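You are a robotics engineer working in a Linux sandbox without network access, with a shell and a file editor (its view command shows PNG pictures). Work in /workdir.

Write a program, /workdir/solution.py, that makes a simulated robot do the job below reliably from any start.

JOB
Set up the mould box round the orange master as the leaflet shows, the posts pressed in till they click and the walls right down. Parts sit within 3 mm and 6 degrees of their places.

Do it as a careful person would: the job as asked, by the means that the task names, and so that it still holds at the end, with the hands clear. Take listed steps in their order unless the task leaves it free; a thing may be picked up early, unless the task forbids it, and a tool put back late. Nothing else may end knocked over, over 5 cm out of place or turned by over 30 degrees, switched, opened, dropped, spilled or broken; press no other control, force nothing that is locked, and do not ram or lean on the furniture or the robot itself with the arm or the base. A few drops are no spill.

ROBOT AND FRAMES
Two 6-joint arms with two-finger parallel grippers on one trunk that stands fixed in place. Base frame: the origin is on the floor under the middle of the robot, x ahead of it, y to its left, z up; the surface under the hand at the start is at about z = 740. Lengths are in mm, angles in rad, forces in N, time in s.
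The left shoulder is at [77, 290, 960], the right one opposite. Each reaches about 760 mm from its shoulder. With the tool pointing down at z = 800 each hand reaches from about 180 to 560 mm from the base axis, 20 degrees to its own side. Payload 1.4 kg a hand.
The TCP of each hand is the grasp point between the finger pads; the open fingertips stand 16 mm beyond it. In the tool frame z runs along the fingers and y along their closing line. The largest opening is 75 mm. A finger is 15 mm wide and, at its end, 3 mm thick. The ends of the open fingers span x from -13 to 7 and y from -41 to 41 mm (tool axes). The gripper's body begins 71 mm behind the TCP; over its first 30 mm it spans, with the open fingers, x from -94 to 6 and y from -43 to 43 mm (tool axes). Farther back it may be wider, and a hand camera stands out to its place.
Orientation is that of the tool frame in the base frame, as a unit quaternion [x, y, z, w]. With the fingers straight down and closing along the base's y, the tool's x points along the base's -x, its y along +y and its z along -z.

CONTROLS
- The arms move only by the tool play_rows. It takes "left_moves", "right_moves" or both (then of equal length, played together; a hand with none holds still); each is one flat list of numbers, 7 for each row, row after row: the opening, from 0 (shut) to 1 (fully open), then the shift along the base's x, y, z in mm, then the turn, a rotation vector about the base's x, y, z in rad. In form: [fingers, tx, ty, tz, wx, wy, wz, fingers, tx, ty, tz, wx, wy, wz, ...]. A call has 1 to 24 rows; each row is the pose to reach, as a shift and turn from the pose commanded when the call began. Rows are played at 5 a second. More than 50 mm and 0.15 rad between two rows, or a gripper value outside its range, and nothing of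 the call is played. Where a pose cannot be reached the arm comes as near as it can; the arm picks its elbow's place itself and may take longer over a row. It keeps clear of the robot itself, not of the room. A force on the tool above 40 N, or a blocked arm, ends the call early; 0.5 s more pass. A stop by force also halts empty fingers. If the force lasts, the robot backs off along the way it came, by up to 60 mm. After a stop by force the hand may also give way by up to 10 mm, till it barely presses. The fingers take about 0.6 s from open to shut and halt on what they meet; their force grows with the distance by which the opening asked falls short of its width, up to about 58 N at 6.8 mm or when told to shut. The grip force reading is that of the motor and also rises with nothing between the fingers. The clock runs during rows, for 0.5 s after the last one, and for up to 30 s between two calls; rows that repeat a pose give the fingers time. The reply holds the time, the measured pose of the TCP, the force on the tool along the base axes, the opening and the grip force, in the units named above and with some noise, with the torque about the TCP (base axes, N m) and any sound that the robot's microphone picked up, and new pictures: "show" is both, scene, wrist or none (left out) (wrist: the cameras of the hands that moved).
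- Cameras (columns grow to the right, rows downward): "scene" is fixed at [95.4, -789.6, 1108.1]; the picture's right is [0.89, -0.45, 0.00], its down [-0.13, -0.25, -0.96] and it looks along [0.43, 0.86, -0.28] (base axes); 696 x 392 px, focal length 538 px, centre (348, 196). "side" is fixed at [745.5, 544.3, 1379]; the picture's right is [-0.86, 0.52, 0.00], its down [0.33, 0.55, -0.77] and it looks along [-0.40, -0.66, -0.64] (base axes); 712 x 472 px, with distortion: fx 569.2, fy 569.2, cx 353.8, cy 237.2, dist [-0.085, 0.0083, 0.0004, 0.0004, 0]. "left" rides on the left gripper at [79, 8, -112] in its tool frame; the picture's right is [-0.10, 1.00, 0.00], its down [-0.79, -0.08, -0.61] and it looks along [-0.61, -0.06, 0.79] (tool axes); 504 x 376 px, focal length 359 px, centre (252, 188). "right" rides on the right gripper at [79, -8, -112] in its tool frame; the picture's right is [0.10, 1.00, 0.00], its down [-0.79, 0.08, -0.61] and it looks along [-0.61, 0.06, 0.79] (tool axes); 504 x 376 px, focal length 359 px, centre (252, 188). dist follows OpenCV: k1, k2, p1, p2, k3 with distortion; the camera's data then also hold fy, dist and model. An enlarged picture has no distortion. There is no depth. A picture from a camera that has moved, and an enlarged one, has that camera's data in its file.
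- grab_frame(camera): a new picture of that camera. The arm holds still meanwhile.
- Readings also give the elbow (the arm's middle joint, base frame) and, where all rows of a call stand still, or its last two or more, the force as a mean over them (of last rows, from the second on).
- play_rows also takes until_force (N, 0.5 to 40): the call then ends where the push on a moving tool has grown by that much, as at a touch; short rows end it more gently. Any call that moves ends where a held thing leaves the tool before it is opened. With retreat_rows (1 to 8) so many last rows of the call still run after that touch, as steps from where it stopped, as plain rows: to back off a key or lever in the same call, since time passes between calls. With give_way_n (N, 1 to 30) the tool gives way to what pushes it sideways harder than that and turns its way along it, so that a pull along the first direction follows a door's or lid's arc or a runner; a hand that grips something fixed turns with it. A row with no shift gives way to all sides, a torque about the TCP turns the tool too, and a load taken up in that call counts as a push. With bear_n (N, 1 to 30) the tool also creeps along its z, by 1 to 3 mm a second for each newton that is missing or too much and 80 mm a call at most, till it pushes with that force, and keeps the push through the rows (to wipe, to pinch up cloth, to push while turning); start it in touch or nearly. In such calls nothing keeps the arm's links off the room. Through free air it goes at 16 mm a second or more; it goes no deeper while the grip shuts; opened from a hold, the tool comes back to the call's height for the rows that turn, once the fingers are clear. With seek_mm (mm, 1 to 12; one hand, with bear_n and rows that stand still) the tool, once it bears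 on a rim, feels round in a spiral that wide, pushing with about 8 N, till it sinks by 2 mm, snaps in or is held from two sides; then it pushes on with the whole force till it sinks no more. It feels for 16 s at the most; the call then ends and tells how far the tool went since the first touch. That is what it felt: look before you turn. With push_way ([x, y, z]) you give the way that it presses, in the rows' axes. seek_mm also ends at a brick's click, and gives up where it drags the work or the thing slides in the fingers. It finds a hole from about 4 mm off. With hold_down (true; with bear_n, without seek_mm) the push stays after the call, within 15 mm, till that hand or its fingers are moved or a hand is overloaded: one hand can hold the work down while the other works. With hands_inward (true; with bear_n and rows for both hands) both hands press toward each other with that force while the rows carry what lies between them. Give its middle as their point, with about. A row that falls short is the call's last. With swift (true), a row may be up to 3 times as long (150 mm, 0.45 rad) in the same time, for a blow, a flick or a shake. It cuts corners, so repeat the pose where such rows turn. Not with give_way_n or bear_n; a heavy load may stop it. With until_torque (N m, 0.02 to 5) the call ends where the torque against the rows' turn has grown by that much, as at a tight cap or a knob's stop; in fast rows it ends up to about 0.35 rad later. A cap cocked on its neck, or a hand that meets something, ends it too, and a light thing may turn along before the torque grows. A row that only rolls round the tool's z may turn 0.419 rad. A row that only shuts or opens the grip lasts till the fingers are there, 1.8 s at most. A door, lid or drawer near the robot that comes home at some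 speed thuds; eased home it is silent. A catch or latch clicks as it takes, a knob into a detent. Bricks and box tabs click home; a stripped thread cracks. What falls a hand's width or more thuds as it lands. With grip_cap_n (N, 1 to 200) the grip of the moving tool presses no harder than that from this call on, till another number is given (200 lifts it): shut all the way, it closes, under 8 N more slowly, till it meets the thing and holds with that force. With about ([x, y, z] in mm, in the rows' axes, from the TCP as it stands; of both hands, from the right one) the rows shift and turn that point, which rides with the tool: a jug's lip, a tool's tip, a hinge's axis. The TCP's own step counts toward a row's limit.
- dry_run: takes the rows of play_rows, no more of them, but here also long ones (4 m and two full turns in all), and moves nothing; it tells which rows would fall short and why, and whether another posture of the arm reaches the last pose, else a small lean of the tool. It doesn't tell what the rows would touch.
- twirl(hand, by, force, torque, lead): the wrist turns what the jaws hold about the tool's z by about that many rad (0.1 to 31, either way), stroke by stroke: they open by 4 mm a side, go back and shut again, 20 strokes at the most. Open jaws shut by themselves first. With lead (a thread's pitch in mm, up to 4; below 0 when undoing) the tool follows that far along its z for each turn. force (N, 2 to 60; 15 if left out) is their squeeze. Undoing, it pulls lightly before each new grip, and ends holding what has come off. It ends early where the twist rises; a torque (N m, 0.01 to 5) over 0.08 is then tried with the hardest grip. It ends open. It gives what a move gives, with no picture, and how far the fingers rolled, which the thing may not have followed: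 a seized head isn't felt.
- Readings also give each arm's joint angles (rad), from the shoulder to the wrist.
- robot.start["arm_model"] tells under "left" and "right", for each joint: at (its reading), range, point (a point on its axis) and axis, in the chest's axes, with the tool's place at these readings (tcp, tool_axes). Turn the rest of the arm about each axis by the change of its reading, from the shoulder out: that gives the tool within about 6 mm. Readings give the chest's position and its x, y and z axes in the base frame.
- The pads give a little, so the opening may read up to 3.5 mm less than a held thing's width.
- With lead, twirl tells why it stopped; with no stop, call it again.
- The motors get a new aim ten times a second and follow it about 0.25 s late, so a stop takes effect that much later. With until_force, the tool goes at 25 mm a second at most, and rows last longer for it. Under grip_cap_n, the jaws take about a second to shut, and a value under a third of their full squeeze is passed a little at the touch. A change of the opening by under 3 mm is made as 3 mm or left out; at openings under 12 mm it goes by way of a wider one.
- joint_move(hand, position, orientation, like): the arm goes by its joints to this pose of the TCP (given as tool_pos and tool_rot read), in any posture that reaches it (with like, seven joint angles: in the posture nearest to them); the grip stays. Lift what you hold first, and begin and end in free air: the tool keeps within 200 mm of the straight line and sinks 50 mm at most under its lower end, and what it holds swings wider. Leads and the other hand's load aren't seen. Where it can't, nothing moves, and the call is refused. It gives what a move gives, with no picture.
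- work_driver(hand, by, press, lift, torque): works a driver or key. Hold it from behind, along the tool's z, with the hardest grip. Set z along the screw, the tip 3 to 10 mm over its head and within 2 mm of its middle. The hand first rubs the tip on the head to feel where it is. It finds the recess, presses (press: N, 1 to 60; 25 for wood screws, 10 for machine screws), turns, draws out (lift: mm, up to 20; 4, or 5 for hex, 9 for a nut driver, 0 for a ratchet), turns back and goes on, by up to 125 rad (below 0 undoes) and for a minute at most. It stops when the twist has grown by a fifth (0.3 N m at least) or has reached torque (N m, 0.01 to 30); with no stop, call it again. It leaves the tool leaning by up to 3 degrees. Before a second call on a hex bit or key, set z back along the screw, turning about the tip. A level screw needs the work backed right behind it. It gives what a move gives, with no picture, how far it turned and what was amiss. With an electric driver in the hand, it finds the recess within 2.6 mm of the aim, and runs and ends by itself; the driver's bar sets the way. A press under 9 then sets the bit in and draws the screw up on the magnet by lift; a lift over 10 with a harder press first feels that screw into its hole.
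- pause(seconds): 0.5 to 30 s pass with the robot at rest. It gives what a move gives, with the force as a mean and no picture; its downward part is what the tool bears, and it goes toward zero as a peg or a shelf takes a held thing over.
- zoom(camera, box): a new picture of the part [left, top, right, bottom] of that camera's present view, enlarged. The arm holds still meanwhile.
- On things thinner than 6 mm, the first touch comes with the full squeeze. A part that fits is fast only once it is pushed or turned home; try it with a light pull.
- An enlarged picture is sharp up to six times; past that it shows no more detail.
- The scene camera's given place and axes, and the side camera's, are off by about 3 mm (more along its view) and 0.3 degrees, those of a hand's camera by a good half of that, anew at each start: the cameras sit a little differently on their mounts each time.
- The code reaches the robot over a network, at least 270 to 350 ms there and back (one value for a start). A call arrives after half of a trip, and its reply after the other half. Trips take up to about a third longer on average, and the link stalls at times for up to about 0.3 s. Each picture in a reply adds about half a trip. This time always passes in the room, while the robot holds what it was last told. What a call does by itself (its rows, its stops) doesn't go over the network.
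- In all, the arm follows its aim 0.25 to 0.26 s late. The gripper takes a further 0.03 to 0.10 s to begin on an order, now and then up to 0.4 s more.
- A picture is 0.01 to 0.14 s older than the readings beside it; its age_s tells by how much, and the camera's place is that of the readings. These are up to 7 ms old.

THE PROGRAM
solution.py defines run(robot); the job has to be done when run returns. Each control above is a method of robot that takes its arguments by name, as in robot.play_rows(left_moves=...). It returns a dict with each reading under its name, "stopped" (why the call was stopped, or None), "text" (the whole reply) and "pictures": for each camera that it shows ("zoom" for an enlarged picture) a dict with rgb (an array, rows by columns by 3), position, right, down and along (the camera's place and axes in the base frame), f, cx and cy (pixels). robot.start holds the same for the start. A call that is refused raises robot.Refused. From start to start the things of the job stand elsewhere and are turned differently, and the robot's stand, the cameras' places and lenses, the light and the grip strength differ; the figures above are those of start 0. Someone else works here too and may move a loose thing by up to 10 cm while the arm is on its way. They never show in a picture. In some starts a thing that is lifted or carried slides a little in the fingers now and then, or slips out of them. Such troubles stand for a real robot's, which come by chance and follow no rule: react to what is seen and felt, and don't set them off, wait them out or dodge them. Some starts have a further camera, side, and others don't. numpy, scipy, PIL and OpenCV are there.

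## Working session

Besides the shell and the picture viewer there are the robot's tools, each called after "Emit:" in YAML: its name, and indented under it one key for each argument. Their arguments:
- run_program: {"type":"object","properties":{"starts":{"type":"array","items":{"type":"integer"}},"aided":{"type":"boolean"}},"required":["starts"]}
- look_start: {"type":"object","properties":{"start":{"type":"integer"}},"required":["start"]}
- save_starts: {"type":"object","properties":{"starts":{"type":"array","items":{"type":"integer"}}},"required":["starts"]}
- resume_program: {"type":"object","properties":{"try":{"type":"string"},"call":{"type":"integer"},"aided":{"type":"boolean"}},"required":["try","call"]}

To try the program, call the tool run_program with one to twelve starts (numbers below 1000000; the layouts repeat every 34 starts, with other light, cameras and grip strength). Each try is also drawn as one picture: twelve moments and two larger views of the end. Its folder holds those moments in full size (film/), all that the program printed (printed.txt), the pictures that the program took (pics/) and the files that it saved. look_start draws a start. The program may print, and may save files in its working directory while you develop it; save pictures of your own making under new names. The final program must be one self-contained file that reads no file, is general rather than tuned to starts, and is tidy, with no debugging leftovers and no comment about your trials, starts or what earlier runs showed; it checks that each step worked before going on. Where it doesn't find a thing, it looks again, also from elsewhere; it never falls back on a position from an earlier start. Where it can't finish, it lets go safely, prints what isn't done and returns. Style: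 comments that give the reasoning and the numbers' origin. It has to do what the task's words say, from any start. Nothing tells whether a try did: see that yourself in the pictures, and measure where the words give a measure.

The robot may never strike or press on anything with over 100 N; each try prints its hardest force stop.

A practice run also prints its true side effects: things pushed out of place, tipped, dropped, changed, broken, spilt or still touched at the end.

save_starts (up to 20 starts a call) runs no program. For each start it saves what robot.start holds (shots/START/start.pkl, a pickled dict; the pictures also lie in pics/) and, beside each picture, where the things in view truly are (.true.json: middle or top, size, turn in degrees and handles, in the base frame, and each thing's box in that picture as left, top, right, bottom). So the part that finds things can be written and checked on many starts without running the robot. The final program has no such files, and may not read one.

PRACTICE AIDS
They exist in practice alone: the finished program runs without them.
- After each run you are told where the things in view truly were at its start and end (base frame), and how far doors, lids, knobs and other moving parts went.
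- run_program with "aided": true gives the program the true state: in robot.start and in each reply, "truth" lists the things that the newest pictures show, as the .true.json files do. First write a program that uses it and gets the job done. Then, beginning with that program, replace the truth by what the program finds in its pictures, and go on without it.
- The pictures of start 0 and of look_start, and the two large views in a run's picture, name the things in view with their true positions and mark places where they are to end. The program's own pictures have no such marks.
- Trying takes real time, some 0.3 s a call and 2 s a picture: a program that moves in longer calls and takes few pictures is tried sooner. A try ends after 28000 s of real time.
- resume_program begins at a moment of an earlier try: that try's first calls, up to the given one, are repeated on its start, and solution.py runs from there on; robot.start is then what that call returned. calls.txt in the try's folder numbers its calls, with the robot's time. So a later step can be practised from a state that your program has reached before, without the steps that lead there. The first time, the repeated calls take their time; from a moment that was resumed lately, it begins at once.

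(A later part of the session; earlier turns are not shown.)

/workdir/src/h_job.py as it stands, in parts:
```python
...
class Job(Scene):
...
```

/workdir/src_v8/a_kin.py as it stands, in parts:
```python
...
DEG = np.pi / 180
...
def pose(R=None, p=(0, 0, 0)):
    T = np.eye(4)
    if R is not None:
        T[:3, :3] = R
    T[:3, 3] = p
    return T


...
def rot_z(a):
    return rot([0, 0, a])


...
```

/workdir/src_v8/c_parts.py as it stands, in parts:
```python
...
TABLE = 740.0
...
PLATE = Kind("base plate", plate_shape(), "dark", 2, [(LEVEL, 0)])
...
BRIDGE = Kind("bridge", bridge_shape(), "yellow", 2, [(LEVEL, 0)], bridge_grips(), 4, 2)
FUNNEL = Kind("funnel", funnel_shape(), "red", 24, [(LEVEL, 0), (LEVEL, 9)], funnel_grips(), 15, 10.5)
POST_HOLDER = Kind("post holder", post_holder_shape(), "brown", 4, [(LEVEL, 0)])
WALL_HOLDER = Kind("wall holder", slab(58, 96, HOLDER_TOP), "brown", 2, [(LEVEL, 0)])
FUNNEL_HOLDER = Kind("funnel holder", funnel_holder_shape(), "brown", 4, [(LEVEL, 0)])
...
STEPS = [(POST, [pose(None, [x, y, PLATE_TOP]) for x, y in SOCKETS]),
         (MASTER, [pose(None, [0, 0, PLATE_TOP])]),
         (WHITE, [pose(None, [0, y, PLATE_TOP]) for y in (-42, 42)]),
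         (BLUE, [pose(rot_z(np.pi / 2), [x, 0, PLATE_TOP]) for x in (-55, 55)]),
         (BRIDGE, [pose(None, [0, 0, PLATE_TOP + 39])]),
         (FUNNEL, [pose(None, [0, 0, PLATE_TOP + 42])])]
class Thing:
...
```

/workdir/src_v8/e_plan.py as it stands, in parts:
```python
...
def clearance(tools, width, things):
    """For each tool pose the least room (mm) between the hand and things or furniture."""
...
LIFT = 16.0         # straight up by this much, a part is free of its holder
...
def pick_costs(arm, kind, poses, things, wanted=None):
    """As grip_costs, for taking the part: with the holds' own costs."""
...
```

```bash
cd /workdir && cat > t65.py <<'E'
from dev import *
class R:
    Refused=Exception
    def __init__(s,n): s.start=pickle.load(open(f'shots/{n}/start.pkl','rb'))
    def note(s,*a): pass
def P(x,y,deg,z=TABLE): return pose(rot_z(deg*DEG),[x,y,z])
def scene187(bx=708,by=55,ba=64):
    job=Job(R(17))
    plate=Thing(PLATE,P(506,110,180)); things=[plate,Thing(WALL_HOLDER,P(459,-70,-110)),Thing(POST_HOLDER,P(502,290,-90)),Thing(FUNNEL_HOLDER,P(616,355,-90)),Thing(FUNNEL,P(687,462,0))]
    for kind,places in STEPS[:4]:
        for pl in places:
            t=Thing(kind,plate.T@pl); t.place=pl; t.home=True; things.append(t)
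    b=Thing(BRIDGE,P(bx,by,ba)); things.append(b)
    return job,plate,things,b
if __name__=='__main__':
    job,plate,things,b=scene187()
    for arm in job.arms:
        arm.far=700
        others=[t for t in things if t is not b]
        c,tools,op=pick_costs(arm,BRIDGE,[b.T],others)
        print(arm.side,arm.true.origin,np.isfinite(c).sum(),np.sort(c[0])[:5])
        tl=(b.T[None,None]@BRIDGE.turns[None]@BRIDGE.holds[:,None]).reshape(-1,4,4)
        q,m=arm.solve(tl); r=tl.copy(); r[:,2,3]+=LIFT; m2=arm.solve(r)[1]
        ok=(np.minimum(m,m2)>0.03); print(' reach',ok.sum(),(ok&(tl[:,2,2]<-0.4)).sum(),(ok&(tl[:,2,2]<-0.4)&(np.abs(q[:,4]-np.pi/2)<1.1)).sum())
        idx=np.flatnonzero(ok&(tl[:,2,2]<-0.4)&(np.abs(q[:,4]-np.pi/2)<1.1))
        rows=[]
        for i in idx:
            w=BRIDGE.widths[i//2]
            rows.append((min(clearance(tl[i:i+1],w,others)[0],clearance(tl[i:i+1],min(w+8,75),others)[0]),clearance(tl[i:i+1],min(w+8,75),[])[0],i//2,w,min(m[i],m2[i]),tl[i,:3,3].round(),np.degrees(np.arccos(-tl[i,2,2])).round()))
        for r_ in sorted(rows,key=lambda r:-r[0])[:8]: print('  ',r_)
E
python3 t65.py; grep -n "\.far" src/*.py; sed -n 1,191p src/a_kin.py | grep -n "def inverse" -A48
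```

```text
left [ 60. 300. 960.] 0 [inf inf inf inf inf]
 reach 18 0 0
right [  60. -300.  960.] 0 [inf inf inf inf inf]
 reach 11 7 7
   (np.float64(-2.85833740234375), np.float64(-2.85833740234375), np.int64(598), np.int64(33), np.float64(0.06679633314029099), array([677.,   2., 762.]), np.float64(54.0))
   (np.float64(-12.46826171875), np.float64(-2.85833740234375), np.int64(604), np.int64(44), np.float64(0.11413583250821452), array([675.,   5., 762.]), np.float64(54.0))
   (np.float64(-12.530512928107555), np.float64(-2.85833740234375), np.int64(610), np.int64(54), np.float64(0.039042841418087726), array([674.,   7., 762.]), np.float64(54.0))
   (np.float64(-12.93585205078125), np.float64(-1.0311279296875), np.int64(603), np.int64(44), np.float64(0.0839562970815223), array([675.,   4., 762.]), np.float64(53.0))
   (np.float64(-13.12530517578125), np.float64(0.861083984375), np.int64(602), np.int64(44), np.float64(0.047514364324906355), array([676.,   3., 762.]), np.float64(53.0))
   (np.float64(-13.12530517578125), np.float64(0.861083984375), np.int64(608), np.int64(54), np.float64(0.07080282678723021), array([675.,   5., 762.]), np.float64(53.0))
   (np.float64(-13.1651611328125), np.float64(-1.0311279296875), np.int64(609), np.int64(54), np.float64(0.05706195052891844), array([675.,   6., 762.]), np.float64(53.0))
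src/e_plan.py:108:        if swung[:, 0].max() > arm.far + 15 or any(thing.distance(swung).min() < 4 for thing in things):
src/f_arm.py:36:        self.far = 625.0            # nothing is mapped beyond this x: the leaflet may stand there, leaning back 1 in 2
src/f_arm.py:151:        return (z - np.clip(3.5 * (195 - x), 0, 70) - np.maximum(2 * (x - self.far) - 70, 0)).min(1)
src/g_scene.py:369:            arm.far = max(arm.far, apply(thing.T, thing.kind.corners)[:, 0].max())
162:    def inverse(self, T):
163-        """Joint angles (n, 6), elbow up, and the least distance (rad) to a limit: below 0 if out of reach.
164-
165-        For a pose out of reach the angles are those of a near pose within the limits.
166-        """
167-        T = np.asarray(T).reshape(-1, 4, 4)
168-        R = T[:, :3, :3]
169-        w = T[:, :3, 3] - R @ self.TCP - self.origin
170-        az = np.arctan2(w[:, 1], w[:, 0])
171-        out = np.stack([np.cos(az), np.sin(az), np.zeros(len(T))], 1)
172-        side = np.cross(UP, out)
173-        x, z = R[:, :, 0], R[:, :, 2]
174-        yaw = np.arcsin(np.clip((z * side).sum(1), -1, 1))
175-        pitch = wrap(np.arctan2(-z[:, 2], (z * out).sum(1)) - 0.8) + 0.8      # within half a turn of a usual one
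176-        above = np.sin(pitch)[:, None] * out + np.cos(pitch)[:, None] * UP
177-        roll = np.arctan2((x * np.cross(above, z)).sum(1), -(x * above).sum(1))
178-        r = np.hypot(w[:, 0], w[:, 1]) - self.SHOULDER_OUT - self.WRIST * np.cos(pitch)
179-        h = w[:, 2] + self.WRIST * np.sin(pitch)
180-        fore, kink = np.hypot(*self.FORE), np.arctan2(self.FORE[0], self.FORE[1])
181-        c = (r * r + h * h - self.UPPER ** 2 - fore ** 2) / (2 * self.UPPER * fore)
182-        least = self.LEAST_BEND + self.errors(self.LEAST_BEND - kink + np.pi / 2)[2]
183-        spare = np.where(c < 1, np.arccos(np.clip(c, -1, 1)), 1 - c) - least
184-        bend = np.maximum(spare, 0) + least
185-        q2 = np.arctan2(r, h) - np.arctan2(fore * np.sin(bend), self.UPPER + fore * np.cos(bend))
186-        q3 = bend - kink + np.pi / 2
187-        q = np.stack([self.sign * az, q2, q3, pitch - q2 - q3 + np.pi / 2,
188-                      np.pi / 2 - self.sign * yaw, self.sign * roll], 1)
189-        q -= self.errors(q) / (1 + self.gains)
190-        margin = np.minimum(np.minimum(q - self.low, self.high - q).min(1), spare)
191-        return np.clip(q, self.low, self.high), margin
```

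```bash
cd /workdir && cat feas3.py; echo ------; cat truth.py; echo -----; nproc
```

```text
# planner Monte-Carlo: perturbed layouts, random joint offsets
from feas import *
from multiprocessing import Pool
SH=float(os.environ.get('SH',15))
def variant(seed):
    s=seed%34; rng=np.random.default_rng(seed)
    for a in arms: a.true.set_offsets(rng.normal(size=6)*[0.6,0.4,0.5,1.5,1.5,2.5]*DEG); a.held=None
    things=true_things(truth(s),seed//34%2); plate=[t for t in things if t.kind is PLATE][0]
    G=pose(None,plate.T[:3,3]+[*rng.uniform(-SH,SH,2),0])@pose(rot_z(rng.uniform(-1,1)*SH/3*DEG))@pose(None,-plate.T[:3,3])
    for t in things: t.T=G@t.T
    for t in things:
        if t.kind in (PLATE,BRIDGE) or t.kind is POST and t.lying:
            for _ in range(10):
                m=t.middle; T=pose(None,m)@pose(rot_z(rng.uniform(-1,1)*SH*2*DEG))@pose(None,-m)@t.T
                if all(o.kind.bulk.distance(apply(inv(o.T),apply(T,t.kind.shape.points))).min()>8 for o in things if o is not t): t.T=T; break
    for a in arms: a.far=max([625]+[apply(t.T,t.kind.corners)[:,0].max() for t in things])
    return things,plate
def one(seed):
    t0=time.time(); things,plate=variant(seed); msg=[]
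    for kind,places in STEPS:
        places=list(places)
        for it in range(12):
            parts=[t for t in things if t.kind is kind and not t.home]; parts=[t for t in parts if t.place is not None] or parts
            if not places or not parts: break
            m=next_move(arms,things,parts,plate,np.array(places),lambda s,r:True)
            if m is None or m.goal is None:
                p=parts[0] if m is None else m.thing; tag='%s(%.0f,%.0f)'%(kind.name[:3],*p.middle[:2])
                if m is None: msg.append(tag+':NONE')
                else:
                    n=0; g=m.arm; c=np.inf
                    while n<5:
                        g.held,g.in_hand,g.width=p,inv(m.settled),m.width-1
                        cs=[tool_costs(g,plate.T@pl@kind.turns@inv(g.in_hand),m.width,[t for t in things if t is not p],kind.entry+HOVER,landmarks(plate))[0].min() for pl in places]; c=min(cs)
                        if c<30: break
                        o=meeting(g,arms[g is arms[0]],things,plate,np.array(places)); g.held=None
                        if o is None: break
                        m=o[1]; g=m.arm; n+=1
                    g.held=None; msg.append(tag+':PASS%d:%.0f'%(n,c)); places.insert(len(places),places.pop(int(np.argmin(cs))))
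                p.home=True; p.place=places.pop(); p.T=plate.T@p.place; continue
            if m.cost>20: msg.append(kind.name[:3]+('L' if m.thing.T[2,2]<.5 else '')+('>' if m.place is None else ':')+'%.0f'%m.cost)
            ly=m.thing.lying; m.thing.T=m.goal; m.thing.place=m.place
            if m.place is not None and not ly: m.thing.home=True; places=[p for p in places if not np.allclose(p,m.place)]
        else: msg.append(kind.name+':LOOP')
    return '%d/%d %s'%(seed,seed%34,' '.join(msg)) if msg else ''
if __name__=='__main__':
    a=[int(x) for x in sys.argv[1:]]
    with Pool(2) as p:
        for r in p.imap(one,range(*a) if len(a)==2 else a):
            if r: print(r,flush=True)
------
import json,glob
def truth(s):
    seen=set(); out=[]
    for f in sorted(glob.glob(f'/workdir/shots/{s}/pics/*.true.json')):
        for t in json.load(open(f))['things']:
            if 'centre' not in t: 
                k=json.dumps({a:b for a,b in t.items() if a!='box'})
            else: k=(t['name'],tuple(t['centre']))
            if k in seen: continue
            seen.add(k); out.append(t)
    return out
-----
2
```

```bash
cd /workdir && cat src/g_scene.py
```

```text
# ---------------------------------------------------------------- knowing where things are

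COUNTS = {kind: len(places) for kind, places in STEPS}
# Places to look at, all over the table within reach and a hand's picture apart: a first round, and one between them.
FIRST_LOOKS = [(x, y) for y, way in ((130, 1), (350, -1), (-50, 1), (-250, -1)) for x in (330, 490, 650)[::way]]
SECOND_LOOKS = [(x, y) for y in (460, 240, 40, -150, -350) for x in (260, 410, 570, 720)]
FLOOR = np.array([(x, y, TABLE) for x in range(150, 720, 6) for y in range(-380, 550, 6)])


def like_turn(kind, T, near):
    """Of the poses that look the same as T, the one nearest to another."""
    if kind.round:
        return nudged(pose(near[:3, :3], T[:3, 3]), np.zeros(3), turn_between(near[:3, 2], T[:3, 2]))
    return max(T @ kind.turns, key=lambda U: (U[:3, :3] * near[:3, :3]).sum())


def farthest(kind, A, B):
    """How far (mm) the corner that moves most goes from one pose to the other."""
    return np.linalg.norm(apply(A, kind.corners) - apply(like_turn(kind, B, A), kind.corners), axis=1).max()


def levelled(kind, T):
    """The pose with its tilt taken out, if it is near one of the kind's ways to rest."""
    ups = [rest[2, :3] @ turn[:3, :3] for rest in kind.rests for turn in kind.turns]
    up = T[:3, :3] @ max(ups, key=lambda up: up @ T[2, :3])
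    if up[2] < np.cos(8 * DEG):
        return T
    return nudged(T @ pose(None, kind.middle), np.zeros(3), np.cross(up, UP)) @ pose(None, -kind.middle)


def rested(thing, slabs):
    """The pose raised till it is free of the table and the slabs, if a picture's error of 5 mm can account for that."""
    for up in np.arange(0, 6, 0.5):
        points = apply(thing.T, thing.kind.shape.points) + up * UP
        if points[:, 2].min() > TABLE - 0.3 and all(slab.distance(points).min() > 1 for slab in slabs):
            return shifted(thing.T, up * UP)
    return thing.T


def borne(kind, T, things):
    """Whether the table and the things bear a part up in this pose; what is fitted to a leaflet's drawings hangs in the air.

    The margins allow for a picture's error, and for a holder that has been nudged.
    """
    points = apply(T, kind.shape.points)
    touching = np.min([points[:, 2] - TABLE] + [thing.distance(points) - 8 for thing in things], 0) < 7
    outward = (points[touching] - apply(T, kind.middle)) @ ring(1, 0, 12).T
    return touching.any() and outward.max(0).min() > -8


class Scene:
    """The arms' cameras, and what they have shown of the things on the table."""

    def __init__(self, robot):
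        self.robot = robot
        self.arms = [Arm(robot, "left"), Arm(robot, "right")]
        self.things, self.plate, self.wood = [], None, np.zeros(len(FLOOR), bool)
        self.working, self.parked, self.watcher = self.arms[0], None, None

    def partner(self, arm):
        return self.arms[arm is self.arms[0]]

    def others(self, *some):
        return [thing for thing in self.things if thing not in some]

    def of_kind(self, kind):
        return [thing for thing in self.things if thing.kind is kind]

    def built(self):
        return [thing for thing in self.things if thing.place is not None]

    def height(self):
        """A height that clears everything by twice the arm's sag; a post in its holder, at 76, is the tallest loose thing."""
        resting = self.others(*[arm.held for arm in self.arms])
        return max([TABLE + 76] + [apply(thing.T, thing.kind.corners)[:, 2].max() for thing in resting]) + 28

    def park(self, arm):
        """Brings an arm to its berth, unless it is there."""
        if self.parked is not arm:
            arm.travel(arm.true.forward(arm.berth), self.height())
        self.parked, self.watcher = arm, None

    def travel(self, arm, goal):
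        """Makes this the working arm and brings it to a tool pose, with the other one out of its way."""
        self.park(self.partner(arm))
        self.working = arm
        arm.travel(goal, self.height())

    def post_watcher(self, arm, shape, T, tools, target):
        """Aims the idle arm's camera at the target, from where it sees a shape at T from another side than the working arm's.

        It keeps 50 mm clear of the working arm, as that stands and at the given tool poses.
        """
        other, middle = self.partner(arm), apply(T, shape.points.mean(0))
        slants = (30, 43, 56, 70) if target[2] > self.height() else (30, 43, 56)
        poses = np.array([other.aimed(target, azimuth * DEG, slant, distance)
                          for azimuth in range(-135, 136, 15) for slant in slants for distance in (330, 390, 450, 510)])
        q, margin = other.solve(poses)
        postures = np.vstack([arm.q, arm.solve(tools)[0]])
        covers = [(hand_shape(round(arm.width)), tools[0], 3.0), *[(thing.kind.shape, thing.T, 0.0) for thing in self.built()]]
        merits = np.zeros(len(poses))
        for i in np.flatnonzero((margin > 0.05) & (other.lowest(poses) > self.height())):
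            other.lens.pose = poses[i] @ other.mount
            ray = middle - other.lens.pose[:3, 3]
            merits[i] = shown(other.lens, shape, T, covers) * (0.3 + abs(unit(ray) @ tools[0, :3, 1])) / np.linalg.norm(ray)
        for i in np.argsort(-merits)[:np.count_nonzero(merits)]:
            if spacing(arm, postures, other, np.linspace(other.q, q[i], 4)[1:]) > 50:
                self.parked, self.watcher = None, other
                # A stop may leave it a little short, which only moves the picture.
                with suppress(Stopped):
                    other.travel(poses[i], self.height())
                return

    def turn_to(self, arm, target, *how):
        """Brings the arm's camera to bear on a point; tells whether the arm can do so."""
        goal = arm.facing(self.height() - 20, np.asarray(target, float), *how)
        if goal is not None:
            if not arm.held:
                arm.opening = 75.0
            with suppress(Stopped):
                self.travel(arm, goal)
                return True
        return False

    def nearer_arm(self, point):
        """The arm to look at a point with; the working one is favoured, which saves parking it."""
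        return min(self.arms, key=lambda arm: np.linalg.norm(arm.true.origin[:2] - point[:2]) - 120 * (arm is self.working))

    def covers(self, view, *but):
        """What may hide something in this view, the other hand included; the margins allow for the doubt about its place."""
        hands = [(hand_shape(round(arm.width + 1)), arm.tool, 3.0) for arm in self.arms
                 if np.linalg.norm((arm.tool @ arm.mount - view.pose)[:3, 3]) > 50]
        held = [(arm.held.kind.shape, arm.part, 2.0) for arm in self.arms if arm.held and arm.held not in but]
        return hands + held + [(thing.kind.shape, thing.T, 1.0) for thing in self.others(*but, *[arm.held for arm in self.arms])
                               if view.inside(view.project(thing.middle), -view.f / 3)]

    def set_plate(self, T):
        self.plate.T = T
        for thing in self.built():
            thing.T = T @ thing.place

    # ------------------------------------------------------------ the arms' own errors

    def spot_plate(self, view, centre, radius):
        """The plate's pose in a wide picture whose camera may be some degrees off, or None."""
        fits = [fit([(view, [])], PLATE.shape, T, (20, 20, 12, 3, 3, 4), reach)
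                for score, T in search(view, PLATE, centre, radius, 5.0, 3) if score > 0.3 for reach in (16, 8)]
        T, support = max(fits, key=lambda found: found[1], default=(None, 0))
        self.robot.note("spot", support, T)  #DEV
        return T if support > 0.45 else None

    def calibrate(self):
        """Sees the plate from seven postures of each arm and finds the joints' errors that make them agree."""
        for arm in self.arms:
            if not arm.find_mount(arm.view(self.robot.start["pictures"][arm.side])):
                arm.grip(75.0)
                arm.find_mount(arm.picture())
        for _ in range(3):
            sightings, T = [], None
            for x, y in sorted(FIRST_LOOKS + SECOND_LOOKS + [(450, 0)], key=lambda at: np.hypot(at[0] - 450, at[1]))[:12]:
                arm = self.nearer_arm(np.array([x, y + 1]))
                if T is None and self.turn_to(arm, [x, y, TABLE], 400, 0, 15):
                    T = self.spot_plate(arm.picture(), np.array([x, y]), 220)
            if T is None:
                continue
            for arm in self.arms:
                for how in ((290, 0, 25, 0), (250, 35, 35, 15), (250, -35, 35, -15), (260, 0, 52, 0),
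                            (250, 0, 15, 60), (250, 0, 15, -60), (330, 0, 35, 0)):
                    if self.turn_to(arm, [*T[:2, 3], TABLE + PLATE_TOP], *how):
                        view = arm.picture()
                        seen = self.spot_plate(view, T[:2, 3], 140)
                        if seen is not None:
                            sightings.append((arm, view.q, inv(view.pose) @ seen))
                            self.agree(sightings)
                            T = arm.true.forward(view.q) @ arm.mount @ sightings[-1][2]
            if all(sum(arm is s[0] for s in sightings) >= 4 for arm in self.arms):
                T, misses = self.agree(sightings)
                print("cal", len(sightings), misses.max().round(1), [(a.true.offsets / DEG).round(1) for a in self.arms])  #DEV
                # The joints' play leaves about 1 mm; far more means that the plate was moved meanwhile.
                if np.sort(misses)[-2] < 4:
                    self.plate = Thing(PLATE, T)
                    self.things.append(self.plate)
                    return
        raise Trouble("the base plate wasn't found")

    def agree(self, sightings):
        """Sets the joints' offsets; gives the plate's pose and how far (mm) each sighting misses it."""
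        def seen():
            return [arm.true.forward(q) @ arm.mount @ T for arm, q, T in sightings]

        def plate(x):
            return pose(rot_z(x[14] * DEG), [x[12], x[13], TABLE])

        def misses(x):
            for arm, offsets in zip(self.arms, x[:12].reshape(2, 6)):
                arm.true.set_offsets(offsets * DEG)
            # The plate looks the same turned by half a turn.
            gaps = [np.r_[gap(plate(x), T @ PLATE.turns[int(T[:3, 0] @ plate(x)[:3, 0] < 0)])] for T in seen()]
            # A turn counts as it would at 300 mm. The light wrist joints are off by degrees, the big ones by less than one.
            return np.r_[(gaps * np.array([1, 1, 1, 300, 300, 300])).ravel(), x[:12] / np.tile([0.8, 0.6, 0.7, 2, 2, 2.5], 2)]

        last = seen()[-1]
        first = np.r_[np.zeros(12), last[:2, 3], np.arctan2(last[1, 0], last[0, 0]) / DEG]
        x = least_squares(misses, first, loss="soft_l1", max_nfev=40).x
        return plate(x), np.sqrt((misses(x)[:-12].reshape(-1, 6) ** 2).mean(1))

    # ------------------------------------------------------------ the plate

    def assembly(self, *but):
        """The shape of the plate with what is built on it."""
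        shape = Shape()
        for thing in [self.plate, *self.built()]:
            if thing not in but:
                shape.join(thing.kind.shape, inv(self.plate.T) @ thing.T)
        return shape

    def see_plate(self, view, reach, *but):
        """The pose of the plate, with what is built on it, as this view has it; None if it isn't about where it was."""
        shape, last = self.assembly(*but), self.plate.T
        covers = self.covers(view, self.plate, *[thing for thing in self.built() if thing not in but])
        spread = (reach, reach, 3, 0.7, 0.7, 1.5)
        T, support = best_fit([(view, covers)], shape, last, [], spread, reach)
        if support < 0.5:
            turned = [last @ pose(rot_z(a * DEG)) for a in (-2, 0, 2)]
            swept = sweep(view, shape, turned, lattice(reach + 4, reach + 4, 4), covers)
            T, support = best_fit([(view, covers)], shape, last, swept, spread, reach)
        self.robot.note("plate", view.side, support, self.plate.T, T, view.tool, [(t.kind.name, t.place) for t in self.built() if t not in but])  #DEV
        return T if support > 0.38 else None

    def find_plate(self):
        """Faces the plate with an empty hand; someone may have moved it by up to 10 cm."""
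        for arm, turn in product([self.watcher or self.working, self.partner(self.watcher or self.working)], (0, 35, -35)):
            if not arm.held and self.turn_to(arm, self.plate.middle, 300, turn, 20):
                view = arm.picture()
                T = self.see_plate(view, 8)
                if T is None:
                    T = self.spot_plate(view, self.plate.middle, 150)
                if T is not None:
                    on_table = pose(rot_z(np.arctan2(T[1, 0], T[0, 0])), [*T[:2, 3], TABLE])
                    return self.set_plate(like_turn(PLATE, on_table, self.plate.T))
        raise Trouble("the base plate isn't seen")

    # ------------------------------------------------------------ the parts

    def examine(self, arm, kind, starts, but=()):
        """Fits a thing that lies about at one of these poses in an enlarged picture.

        Gives its pose, and how well the edges bear it out (None if it is hidden).
        """
        view = arm.zoom(apply(starts[0], kind.corners))
        covers, spread = self.covers(view, *but), (5, 5, 2, 1.5, 1.5, 4)
        if shown(view, kind.shape, starts[0], covers) < 0.2:
            return starts[0], None
        fits = [fit([(view, covers)], kind.shape, start, spread, reach) for start in starts for reach in (5, 2.5)]
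        if 0.15 < max(support for _, support in fits) < 0.65:
            fits += [fit([(view, covers)], kind.shape, shifted(start, step * way), spread, 3)
                     for start in starts[:2] for way in view.pose[:3, :2].T for step in (-4.5, 4.5)]
        self.robot.note("examine", arm.side, kind.name, starts[0], fits, view.tool)  #DEV
        return max(fits, key=lambda found: found[1])

    def taken(self, kind, T, but=()):
        """Whether a known thing is where this one is supposed to be; holders do hold things."""
        middle = apply(T, kind.middle)
        return kind in COUNTS and any(np.linalg.norm(thing.middle - middle) < 18 if thing.kind is kind else
                                      thing.kind.shape.distance(apply(inv(thing.T), middle[None]))[0] < 0
                                      for thing in self.others(*but))

    def missing(self, kind):
        return max(COUNTS[kind] - len(self.of_kind(kind)), 0)

    def free_places(self, kind):
        done = [thing.place for thing in self.built() if thing.kind is kind and thing.home]
        return np.array([place for place in dict(STEPS)[kind] if not any(np.allclose(place[:2, 3], T[:2, 3]) for T in done)])

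    def sighted(self, arm, view, kind, centre, radius, but=()):
        """What the arm's present view shows of a kind, besides the known things, as (merit, pose), best first."""
        found = []
        for score, T in search(view, kind, centre, radius, 2.8):
            reach = min(np.linalg.norm(apply(T, kind.middle) - other.true.origin) for other in self.arms)
            if score > 0.4 and reach < 760 and not self.taken(kind, T, but) and len(found) <= COUNTS.get(kind, 0):
                T, support = self.examine(arm, kind, [T, *end_for_end(kind, T)[::2]] if T[2, 2] < 0.5 else [T], but)
                self.robot.note("cand", arm.side, kind.name, score, support or 0, T)  #DEV
                if support and support > 0.4:
                    found.append((score * support, levelled(kind, T)))
        return sorted(found, key=lambda entry: -entry[0])

    def confirm(self, arm, kind, T, but=()):
        """Looks from another side, where a picture or a shadow no longer fits. Gives the thing, or None."""
        middle = apply(T, kind.middle)
        for turn in (40, -40, 0):
            if self.turn_to(arm, middle, 240, turn, 25):
                for merit, again in self.sighted(arm, arm.picture(), kind, middle, 16, but)[:1]:
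                    self.robot.note("confirm", kind.name, merit, np.linalg.norm(apply(again, kind.middle) - middle), again)  #DEV
                    if merit > 0.28 and np.linalg.norm(apply(again, kind.middle) - middle) < 10:
                        return Thing(kind, again, merit)
                if turn < 0:
                    break
        return None

    def survey(self, looks, kinds, holders):
        """Looks at places for parts of these kinds; notes what looks like holders, and where bare wood shows."""
        for x, y, turn in looks:
            arm = self.arms[0] if y > 20 else self.arms[1]
            if self.turn_to(arm, [x, y, TABLE], 340, turn, 5):
                view, centre = arm.picture(), np.array([x, y])
                pixels = view.project(FLOOR)
                wooden = (np.abs(sample(view.tints(), pixels)) < [0.08, 0.15, 0.6]).all(1)      # grain and shadows vary so much
                self.wood |= view.inside(pixels) & (sample(view.clear(), pixels) > 0.5) & wooden
                for kind in holders:
                    for score, T in search(view, kind, centre, 300, 4.0, 3):
                        T, support = fit([(view, [])], kind.shape, T, (5, 5, 1, 0.7, 0.7, 5), 5)
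                        holders[kind].append((score * support, T))
                found = [(*entry, kind) for kind in kinds for entry in self.sighted(arm, view, kind, centre, 260)]
                for merit, T, kind in sorted(found, key=lambda entry: -entry[0]):
                    # A picture in the leaflet may pass for a part, until a better one turns up.
                    weakest = min(self.of_kind(kind), key=lambda thing: thing.merit, default=None)
                    if (self.missing(kind) or merit > weakest.merit - 0.1) and not self.taken(kind, T):
                        thing = self.confirm(arm, kind, T)
                        if thing and not self.taken(kind, thing.T) and (self.missing(kind) or thing.merit > weakest.merit):
                            self.things = [*self.others(None if self.missing(kind) else weakest), thing]

    def bare(self, spot, radius):
        """Whether nothing unknown lies round a spot of the table."""
        return self.wood[np.hypot(*(FLOOR - spot)[:, :2].T) < radius].mean() > 0.92

    def find_holder(self, kind, candidates):
        """Wood on wood is easily mistaken, so the likeliest places of a holder are looked at from close by."""
        own = self.of_kind(POST if kind is POST_HOLDER else FUNNEL)
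        strangers = np.array([[*thing.middle[:2], TABLE + 10] for thing in self.others(*own)])
        candidates = [(merit, T) for merit, T in candidates if Thing(kind, T).distance(strangers).min() > 0]
        places, merits = np.array([T[:2, 3] for _, T in candidates]), np.array([merit for merit, _ in candidates])
        likeliest = [candidates[i][1] for i in apart(places, merits, 4)]
        for T in likeliest:
            if self.turn_to(self.nearer_arm(T[:3, 3]), T[:3, 3], 260, 30, 10):
                for merit, found in self.sighted(self.working, self.working.picture(), kind, T[:3, 3], 16)[:1]:
                    self.robot.note("confirm", kind.name, merit, 0, found)  #DEV
                    if merit > 0.3:
                        return [Thing(kind, found)]
        return [Thing(kind, T) for T in likeliest[:1]]

    def find_all(self):
        """Finds the loose parts anew, and the holders, which only have to be kept clear of."""
        before, holders = self.things, {POST_HOLDER: [], FUNNEL_HOLDER: []}
        self.things = [thing for thing in before
                       if thing in (self.plate, self.working.held) or thing.place is not None or thing.astray]
        self.wood[:] = False
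        self.survey([(x, y, 0) for x, y in FIRST_LOOKS], [kind for kind in COUNTS if self.missing(kind)], holders)
        for x, y in SECOND_LOOKS:
            if any(map(self.missing, COUNTS)):
                self.survey([(x, y, 20)], [kind for kind in COUNTS if self.missing(kind)], holders)
        # The four walls stand in a row in their holder.
        rack = [thing for thing in before if thing.kind is WALL_HOLDER]
        walls = [thing for thing in self.others(*self.built()) if thing.kind in (WHITE, BLUE) and not thing.astray]
        if len(walls) == 4 and not rack:
            yaw = np.angle(sum((wall.T[0, 0] + 1j * wall.T[1, 0]) ** 2 for wall in walls)) / 2
            rack = [Thing(WALL_HOLDER, pose(rot_z(yaw), [*np.mean([wall.middle for wall in walls], 0)[:2], TABLE]))]
        self.things += rack
        for kind, candidates in holders.items():
            self.things += self.find_holder(kind, candidates)
        for kind in [kind for kind in COUNTS for _ in range(self.missing(kind))]:
            # What is still missing may have fallen over; it is sought first where it was last seen.
            last = next((thing for thing in before if thing.kind is kind and not self.taken(kind, thing.T)), self.plate)
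            looks = [tuple(last.middle[:2]), *FIRST_LOOKS, *SECOND_LOOKS]
            self.seek(kind, sorted(looks, key=lambda at: np.linalg.norm(at - last.middle[:2])))
        for thing, arm in product(self.things, self.arms):
            self.wood |= thing.distance(FLOOR + 10 * UP) < 12
            arm.far = max(arm.far, apply(thing.T, thing.kind.corners)[:, 0].max())
        self.robot.note("things", [(t.kind.name, t.T) for t in self.things])  #DEV

    # ------------------------------------------------------------ parts that have fallen

    def look_round(self, arms, target):
        """Pictures of a place from three sides for each arm, each with what may hide something in it.

        Where the place is on the plate, that puts the cameras' places right.
        """
        seen = []
        for arm, (turn, slant) in product(arms, ((40, 35), (0, 10), (-40, 35))):
            if self.turn_to(arm, target, 240, turn, slant):
                view = arm.picture()
                seen.append((view, self.covers(view)))
                T = self.see_plate(view, 8) if np.hypot(*(target - self.plate.middle)[:2]) < 90 else None
                if T is not None:
                    view.move(self.plate.T @ inv(T))
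        return seen

    def lodge(self, thing, clicked=False):
        """Counts a part as built in if it sits in a free place, and as home if it is right down. Tells whether it sits."""
        for place in self.free_places(thing.kind):
            place = inv(self.plate.T) @ like_turn(thing.kind, self.plate.T @ place, thing.T)
            shift, turn = gap(self.plate.T @ place, thing.T)
            # The job's own 3 mm and 6 degrees.
            if np.hypot(*shift[:2]) < 3 and shift[2] < thing.kind.inside and np.linalg.norm(turn) < 6 * DEG:
                thing.home, thing.astray = clicked if thing.kind is POST else shift[2] < 2, False
                thing.place = place if thing.home else shifted(place, max(shift[2], 0) * UP)
                thing.T = self.plate.T @ thing.place
                return True
        return False

    def screened(self, view, kind):
        """The view with the known parts of a kind blotted out."""
        view.covers += [(kind.shape, thing.T, 1.0) for thing in self.of_kind(kind) if thing is not self.working.held]
        return view

    def identify(self, arm, kind, middle):
        """Looks from three sides at what may be a fallen part, and adds it to the things if it is. Tells whether it is."""
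        seen = [(self.screened(view, kind), covers) for view, covers in self.look_round([arm], middle)]
        T, merit = locate(seen, kind, middle)
        self.robot.note("fallen", kind.name, merit, T)  #DEV
        if merit < 0.38 or self.taken(kind, T) or not borne(kind, T, self.things):
            return False
        if kind is BLUE:
            T = notch_shown(seen, T)
        elif kind is WHITE and T[2, 2] < 0:
            T = end_for_end(kind, T)[0]         # it is the same upside down
        self.things.append(Thing(kind, T))
        self.things[-1].astray = not self.lodge(self.things[-1])
        return True

    def seek(self, kind, looks):
        """Looks at places in turn for a part that may lie anyhow. Tells whether it was found."""
        tried = []
        for at in np.array(looks):
            arm = self.nearer_arm(at)
            if self.turn_to(arm, [*at, TABLE], 320, 0, 5):
                found = search(self.screened(arm.picture(), kind), kind, at, 200, 4.0, 6, kind.rests + kind.falls())
                # Most things come to lie near where they fell, which is where the first look is aimed.
                found = [(score, apply(T, kind.middle)) for score, T in found if score > 0.42]
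                for score, middle in sorted(found, key=lambda entry: np.hypot(*entry[1][:2] - at) / 600 - entry[0]):
                    self.robot.note("fallen?", kind.name, score, middle)  #DEV
                    if len(tried) < 10 and all(np.hypot(*(middle - other)[:2]) > 30 for other in tried):
                        tried.append(middle)
                        if self.identify(arm, kind, middle):
                            return True
        return False

    def find_strays(self):
        """Seeks the parts that may have fallen, round where they were last. Tells whether there were some, and all were found."""
        strays = [thing for thing in self.things if thing.astray and thing is not self.working.held]
        self.things = self.others(*strays)
        round_about = [(0, 0), (70, 50), (-70, 50), (0, -90)]
        return bool(strays) and all([self.seek(thing.kind, thing.middle[:2] + round_about) for thing in strays])
```

```bash
cd /workdir && cat tr.py feas.py | head -90; ls -d runs/0{16,18,19,20,21,22,23,24}_* | sed 's/_start.*//' | uniq -c; python3 - <<'E'
import pickle
D=pickle.load(open('/workdir/runs/024_start168/log.pkl','rb'))
for n,k,r in D['log'][:12]:
    if 'truth' in r: print(n,type(r['truth']),str(r['truth'])[:600]); break
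E
```

```text
# tr.py RUN name [lo hi]: truth of things with that name whenever it changes
import sys,pickle,numpy as np
D=pickle.load(open(sys.argv[1]+'/log.pkl','rb')); lo,hi=(int(sys.argv[3]),int(sys.argv[4])) if len(sys.argv)>3 else (0,10**9)
seen=[]
for i,(n,kw,r) in enumerate(D['log']):
    if not lo<=i<=hi: continue
    for t in r.get('truth') or []:
        if sys.argv[2] in t['name'] and 'holder' not in t['name']:
            c=np.r_[t['centre'],t['yaw']/3,t['tilt']/3]
            if not any(np.abs(c-s).max()<1.5 for s in seen): seen.append(c); print(i,t['name'],np.round(t['centre'],1),'yaw',t['yaw'],'tilt',t['tilt'])
from dev import *
from truth import truth
st=pickle.load(open('shots/0/start.pkl','rb'))
class R0: start=st
arms=[Arm(R0,'left'),Arm(R0,'right')]
KN={'mould base plate':PLATE,'fluted master model':MASTER,'long white wall':WHITE,'notched blue wall':BLUE,'yellow bridge bar':BRIDGE,'red pouring funnel':FUNNEL,'slotted corner post':POST,'post holder':POST_HOLDER,'wall holder':WALL_HOLDER,'funnel holder':FUNNEL_HOLDER}
def true_things(L,flip=0):
    out=[]
    for t in L:
        k=KN.get(t['name'])
        if k is None: continue
        R=rot_z(t['yaw']*DEG); c=np.array(t['centre'],float)
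        if k is POST and t['tilt']>45: R=R@rot_z(flip*np.pi)@ON_SIDE
        m=k.middle if k is not PLATE else np.array([0,0,12.])
        if k in (POST_HOLDER,WALL_HOLDER,FUNNEL_HOLDER,MASTER,BRIDGE): T=pose(R,[c[0],c[1],t['foot_top_z'][0]])
        else: T=pose(R,c-R@m)
        out.append(Thing(k,T))
    W=[t for t in out if t.kind in (WHITE,BLUE)]
    if len(W)==4 and not any(t.kind is WALL_HOLDER for t in out):
        c=np.mean([w.T[:3,3] for w in W],0); out.append(Thing(WALL_HOLDER,pose(W[0].T[:3,:3],[c[0],c[1],740])))
    return out
if __name__=='__main__':
  print(len(hand_points(38)[0]))
  RISE={POST:22,MASTER:18,WHITE:62,BLUE:62,BRIDGE:20,FUNNEL:25}
  for s in range(34):
    t0=time.time()
    things=true_things(truth(s),s%2); plate=[t for t in things if t.kind is PLATE][0]; msg=[]
    for kind,places in STEPS:
        places=list(places); parts=[t for t in things if t.kind is kind]
        parts.sort(key=lambda t:t.T[2,2])
        for p in parts:
            others=[t for t in things if t is not p]; best=(np.inf,); pk=pl=np.inf
            for a in arms:
                c0=grip_costs(a,kind,[p.T],others,18)[0][0]+kind.costs
                c1=grip_costs(a,kind,[plate.T@P for P in places],others,RISE[kind])[0]
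                pk=min(pk,c0.min()); pl=min(pl,(c1+kind.costs).min())
                c=c0+c1; i,j=np.unravel_index(c.argmin(),c.shape)
                if c[i,j]<best[0]: best=(c[i,j],a.side,i,j)
            tag=kind.name[:2]+('L' if p.T[2,2]<.5 else '')
            msg.append(tag+(':%.0f%s'%(best[0],best[1][0]) if best[0]<np.inf else ':[%.0f|%.0f]'%(pk,pl)))
            P=places.pop(best[2] if best[0]<np.inf else 0); p.T=plate.T@P
    print(s,np.round(plate.T[:2,3]),' '.join(msg),'%.0fs'%(time.time()-t0),flush=True)
     12 runs/016
     10 runs/018
     12 runs/019
     12 runs/020
     10 runs/021
     12 runs/022
     12 runs/023
     12 runs/024
start <class 'list'> [{'name': 'mould base plate', 'centre': [472.0, 73.0, 752.0], 'size': [170.0, 140.0, 24.0], 'yaw': -7.0, 'tilt': 0, 'foot_top_z': [740.0, 764.0]}, {'name': 'fluted master model', 'centre': [533.0, 375.0, 756.0], 'size': [47.0, 47.0, 32.0], 'yaw': -111.0, 'tilt': 0, 'foot_top_z': [740.0, 772.0]}, {'name': 'long white wall', 'centre': [445.0, -184.0, 774.0], 'size': [99.0, 5.0, 52.0], 'yaw': -64.0, 'tilt': 0, 'foot_top_z': [748.0, 800.0]}, {'name': 'notched blue wall', 'centre': [488.0, -163.0, 774.0], 'size': [73.0, 5.0, 52.0], 'yaw': -64.0, 'tilt': 0, 'foot_top_z': [748.0, 800.0]}, {'name': 'l
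```

```bash
cd /workdir && cat > t66.py <<'E'
# jumps of things on the table while no hand holds anything, from the aided logs
import glob,pickle,numpy as np,os
names=('mould base plate','fluted master model','yellow bridge bar','red pouring funnel','slotted corner post','post holder','wall holder','funnel holder')
for run in sorted(glob.glob('runs/0[12]*_start*')):
    f=run+'/log.pkl'
    if not os.path.exists(f): continue
    try: D=pickle.load(open(f,'rb'))
    except Exception as e: continue
    log=D['log']
    if 'truth' not in log[0][2]: continue
    known={}; gripped=[]
    for i,(n,kw,r) in enumerate(log):
        for side in('left','right'):
            if side+'_gripper_width' in r and r.get(side+'_finger_force',0)>15 and r[side+'_gripper_width']>2: gripped.append(np.array(r[side+'_tool_pos']))
        for t in r.get('truth') or []:
            if t['name'] not in names or 'centre' not in t: continue
            c=np.array(t['centre']); L=known.setdefault(t['name'],[])
            if any(np.linalg.norm(c-k[0])<8 for k in L): continue
            onT=t['foot_top_z'][0]<741
            full=len(L)>=(4 if 'post'==t['name'][-4:] else 1)
            if full and onT:
                cand=[k for k in L if k[2] and np.linalg.norm(c-k[0])<125 and abs(c[2]-k[0][2])<2 and not any(np.linalg.norm(g[:2]-k[0][:2])<(70 if 'bridge' in t['name'] else 35) and g[2]<800 for g in gripped)]
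                if cand:
                    k=min(cand,key=lambda k:np.linalg.norm(c-k[0])); d=c-k[0]
                    sh=min(np.hypot(c[0]-77,abs(c[1])-290),999)
                    print(run[5:],i,t['name'],k[0][:2],'->',c[:2],'d %.0f'%np.linalg.norm(d),'dir %.0f'%np.degrees(np.arctan2(d[1],d[0])),'turn %.0f'%((t['yaw']-k[1]+180)%360-180),'reach %.0f'%sh)
            L.append((c,t['yaw'],onT))
E
python3 t66.py
```

```text
014_start70 462 fluted master model [481. 328.] -> [511. 379.] d 59 dir 60 turn 4 reach 443
014_start72 398 fluted master model [423. 411.] -> [345. 377.] d 85 dir -156 turn 1 reach 282
014_start75 199 slotted corner post [465. 304.] -> [469. 356.] d 52 dir 86 turn -51 reach 398
016_start81 441 post holder [470. 134.] -> [465. 141.] d 9 dir 126 turn -3 reach 416
016_start88 312 slotted corner post [351. 264.] -> [352. 225.] d 39 dir -89 turn -163 reach 283
017_start92 251 slotted corner post [355.  90.] -> [285.  96.] d 70 dir 175 turn -70 reach 284
018_start64 216 slotted corner post [392. 281.] -> [374. 337.] d 59 dir 108 turn 0 reach 301
018_start81 441 fluted master model [ 354. -134.] -> [ 398. -189.] d 70 dir -51 turn 14 reach 337
019_start64 282 slotted corner post [422. 235.] -> [420. 292.] d 57 dir 92 turn 18 reach 343
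020_start64 476 wall holder [ 560. -169.] -> [ 569. -162.] d 11 dir 38 turn 2 reach 508
020_start79 669 red pouring funnel [610. 222.] -> [631. 238.] d 26 dir 37 turn 20 reach 556
020_start81 294 slotted corner post [350. 132.] -> [377.  49.] d 87 dir -72 turn 19 reach 385
021_start123 351 slotted corner post [393. 355.] -> [388. 415.] d 60 dir 95 turn 26 reach 335
021_start129 339 slotted corner post [415.  99.] -> [344. 153.] d 89 dir 143 turn 0 reach 300
022_start136 403 fluted master model [327.  -1.] -> [317.  79.] d 81 dir 97 turn -10 reach 320
022_start138 599 yellow bridge bar [634. 117.] -> [583. 150.] d 61 dir 147 turn -2 reach 525
023_start149 300 slotted corner post [350. 132.] -> [266. 130.] d 84 dir -179 turn -6 reach 248
023_start153 710 yellow bridge bar [281. 101.] -> [360.  80.] d 82 dir -15 turn 1 reach 352
024_start156 338 slotted corner post [351. 264.] -> [345. 188.] d 76 dir -95 turn -71 reach 287
024_start161 392 fluted master model [670.  95.] -> [621. 122.] d 56 dir 151 turn -1 reach 569
024_start165 314 slotted corner post [382.  97.] -> [286.  86.] d 97 dir -173 turn -1 reach 292
024_start166 309 slotted corner post [422. 235.] -> [365. 297.] d 84 dir 133 turn 4 reach 288
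```

```bash
cd /workdir && cp solution.py /tmp/final_v8.py && cat > solution.py <<'E'
import numpy as np
def show(tag, r):
    print(tag, r["right_tool_pos"], r["right_tool_rot"], r["right_gripper_width"], r["right_finger_force"], r["right_wrist_force"], r["right_joint angles"],
          [(t["centre"], t["yaw"], t["tilt"]) for t in r.get("truth") or [] if "bridge" in t["name"]])
def run(robot):
    r = robot.grab_frame(camera="right"); show("landed", r)
    show("scene", robot.grab_frame(camera="scene"))
    r = robot.play_rows(right_moves=[0, 0, 0, 0, 0, 0, 0], show="both"); show("shut", r); print(r["text"][:600])
E
```

```text
(no output)
```

Emit:
resume_program:
  try: "026_start187"
  call: 687
  aided: true

```text
start 187: the program crashed; ended at 1295 s after 1 calls; force stops 0; side effects: none; picture: runs/027_start187/film.png
truly, at the start (base frame, mm): mould base plate middle [506.0, 110.0, 752.0], turned 180.0 degrees; fluted master model middle [608.0, 243.0, 756.0], turned 160.0 degrees; long white wall middle [391.0, -45.0, 774.0], turned -110.0 degrees; notched blue wall middle [436.0, -62.0, 774.0], turned -110.0 degrees; long white wall middle [481.0, -79.0, 774.0], turned -110.0 degrees; notched blue wall middle [526.0, -95.0, 774.0], turned -110.0 degrees; yellow bridge bar middle [662.0, 43.0, 749.0], turned 82.0 degrees; red pouring funnel middle [687.0, 462.0, 763.0], turned 97.0 degrees; slotted corner post middle [417.0, 337.0, 750.0], turned 17.0 degrees; slotted corner post middle [385.0, 268.0, 750.0], turned 66.0 degrees; slotted corner post middle [495.0, 389.0, 750.0], turned 87.0 degrees; slotted corner post middle [528.0, 264.0, 783.0], turned -90.0 degrees; post holder middle [502.0, 290.0, 750.0], turned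 -90.0 degrees; wall holder middle [459.0, -70.0, 750.0], turned -110.0 degrees; funnel holder middle [616.0, 355.0, 752.0], turned -90.0 degrees; small orange stud middle [491.0, -278.0, 760.0], turned -90.0 degrees
truly, at the end (base frame, mm): mould base plate middle [506.0, 110.0, 752.0], turned 180.0 degrees; fluted master model middle [506.0, 110.0, 772.0], turned 160.0 degrees; long white wall middle [507.0, 152.0, 782.0], turned 0.0 degrees; notched blue wall middle [451.0, 111.0, 782.0], turned -90.0 degrees; long white wall middle [505.0, 68.0, 782.0], turned 179.0 degrees; notched blue wall middle [561.0, 110.0, 782.0], turned -91.0 degrees; yellow bridge bar middle [662.0, 43.0, 749.0], turned 82.0 degrees; red pouring funnel middle [687.0, 462.0, 763.0], turned 97.0 degrees; slotted corner post middle [451.0, 153.0, 780.0], turned 90.0 degrees; slotted corner post middle [561.0, 152.0, 780.0], turned 180.0 degrees; slotted corner post middle [451.0, 69.0, 780.0], turned 180.0 degrees; slotted corner post middle [561.0, 68.0, 780.0], turned -90.0 degrees; wall holder middle [460.0, -70.0, 750.0], turned -110.0 degrees; mould box leaflet middle [856.0, 103.0, 873.0], turned -88.0 degrees; yellow centre cover middle [629.0, -265.0, 745.0], turned -90.0 degrees; small orange stud middle [533.0, -278.0, 760.0], turned -90.0 degrees
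Traceback (most recent call last):
  File "solution.py", line 6, in run
    r = robot.grab_frame(camera="right"); show("landed", r)
                                          ~~~~^^^^^^^^^^^^^
  File "solution.py", line 3, in show
    print(tag, r["right_tool_pos"], r["right_tool_rot"], r["right_gripper_width"], r["right_finger_force"], r["right_wrist_force"], r["right_joint angles"],
               ~^^^^^^^^^^^^^^^^^^
KeyError: 'right_tool_pos'
```

```bash
cd /workdir && cat > solution.py <<'E'
import numpy as np
def show(tag, r):
    print(tag, [r.get("right_" + k) for k in ("tool_pos", "tool_rot", "gripper_width", "finger_force", "wrist_force", "joint angles")],
          [(t["centre"], t["yaw"], t["tilt"]) for t in r.get("truth") or [] if "bridge" in t["name"]])
def run(robot):
    show("start", robot.start)
    r = robot.grab_frame(camera="right"); show("landed", r)
    r = robot.play_rows(right_moves=[0, 0, 0, 0, 0, 0, 0], show="both"); show("shut", r)
E
```

```text
(no output)
```

Emit:
resume_program:
  try: "026_start187"
  call: 687
  aided: true

```text
start 187: the program ran to its end; ended at 1297 s after 2 calls; force stops 0; side effects: mould bridge is still touched; picture: runs/028_start187/film.png
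truly, at the start (base frame, mm): mould base plate middle [506.0, 110.0, 752.0], turned 180.0 degrees; fluted master model middle [608.0, 243.0, 756.0], turned 160.0 degrees; long white wall middle [391.0, -45.0, 774.0], turned -110.0 degrees; notched blue wall middle [436.0, -62.0, 774.0], turned -110.0 degrees; long white wall middle [481.0, -79.0, 774.0], turned -110.0 degrees; notched blue wall middle [526.0, -95.0, 774.0], turned -110.0 degrees; yellow bridge bar middle [662.0, 43.0, 749.0], turned 82.0 degrees; red pouring funnel middle [687.0, 462.0, 763.0], turned 97.0 degrees; slotted corner post middle [417.0, 337.0, 750.0], turned 17.0 degrees; slotted corner post middle [385.0, 268.0, 750.0], turned 66.0 degrees; slotted corner post middle [495.0, 389.0, 750.0], turned 87.0 degrees; slotted corner post middle [528.0, 264.0, 783.0], turned -90.0 degrees; post holder middle [502.0, 290.0, 750.0], turned -90.0 degrees; wall holder middle [459.0, -70.0, 750.0], turned -110.0 degrees; funnel holder middle [616.0, 355.0, 752.0], turned -90.0 degrees; small orange stud middle [491.0, -278.0, 760.0], turned -90.0 degrees
truly, at the end (base frame, mm): mould base plate middle [506.0, 110.0, 752.0], turned 180.0 degrees; fluted master model middle [506.0, 110.0, 772.0], turned 160.0 degrees; long white wall middle [507.0, 152.0, 782.0], turned 0.0 degrees; notched blue wall middle [451.0, 111.0, 782.0], turned -90.0 degrees; long white wall middle [505.0, 68.0, 782.0], turned 179.0 degrees; notched blue wall middle [561.0, 110.0, 782.0], turned -91.0 degrees; yellow bridge bar middle [706.0, 40.0, 749.0], turned 44.0 degrees; red pouring funnel middle [687.0, 462.0, 763.0], turned 97.0 degrees; slotted corner post middle [451.0, 153.0, 780.0], turned 90.0 degrees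; slotted corner post middle [561.0, 152.0, 780.0], turned 180.0 degrees; slotted corner post middle [451.0, 69.0, 780.0], turned 180.0 degrees; slotted corner post middle [561.0, 68.0, 780.0], turned -90.0 degrees; wall holder middle [460.0, -70.0, 750.0], turned -110.0 degrees; mould box leaflet middle [862.0, 102.0, 873.0], turned -88.0 degrees; yellow centre cover middle [629.0, -265.0, 745.0], turned -90.0 degrees; small orange stud middle [533.0, -278.0, 760.0], turned -90.0 degrees
start [[649.5, -12.7, 764.6], [-0.3, 0.871, 0.117, 0.371], 74.5, 0.0, [0.2, 0.4, 1.0], [0.428, 1.292, 0.0, 0.794, 0.269, 1.421, -0.175]] [([662.0, 43.0, 749.0], 82.0, 0)]
landed [None, None, None, None, None, None] [([662.0, 43.0, 749.0], 82.0, 0)]
shut [[649.9, -12.2, 763.6], [-0.302, 0.87, 0.116, 0.371], 25.2, 58.0, [-5.5, -3.1, 1.7], [0.428, 1.293, 0.0, 0.792, 0.267, 1.421, -0.178]] [([706.0, 40.0, 749.0], 44.0, 1)]
```

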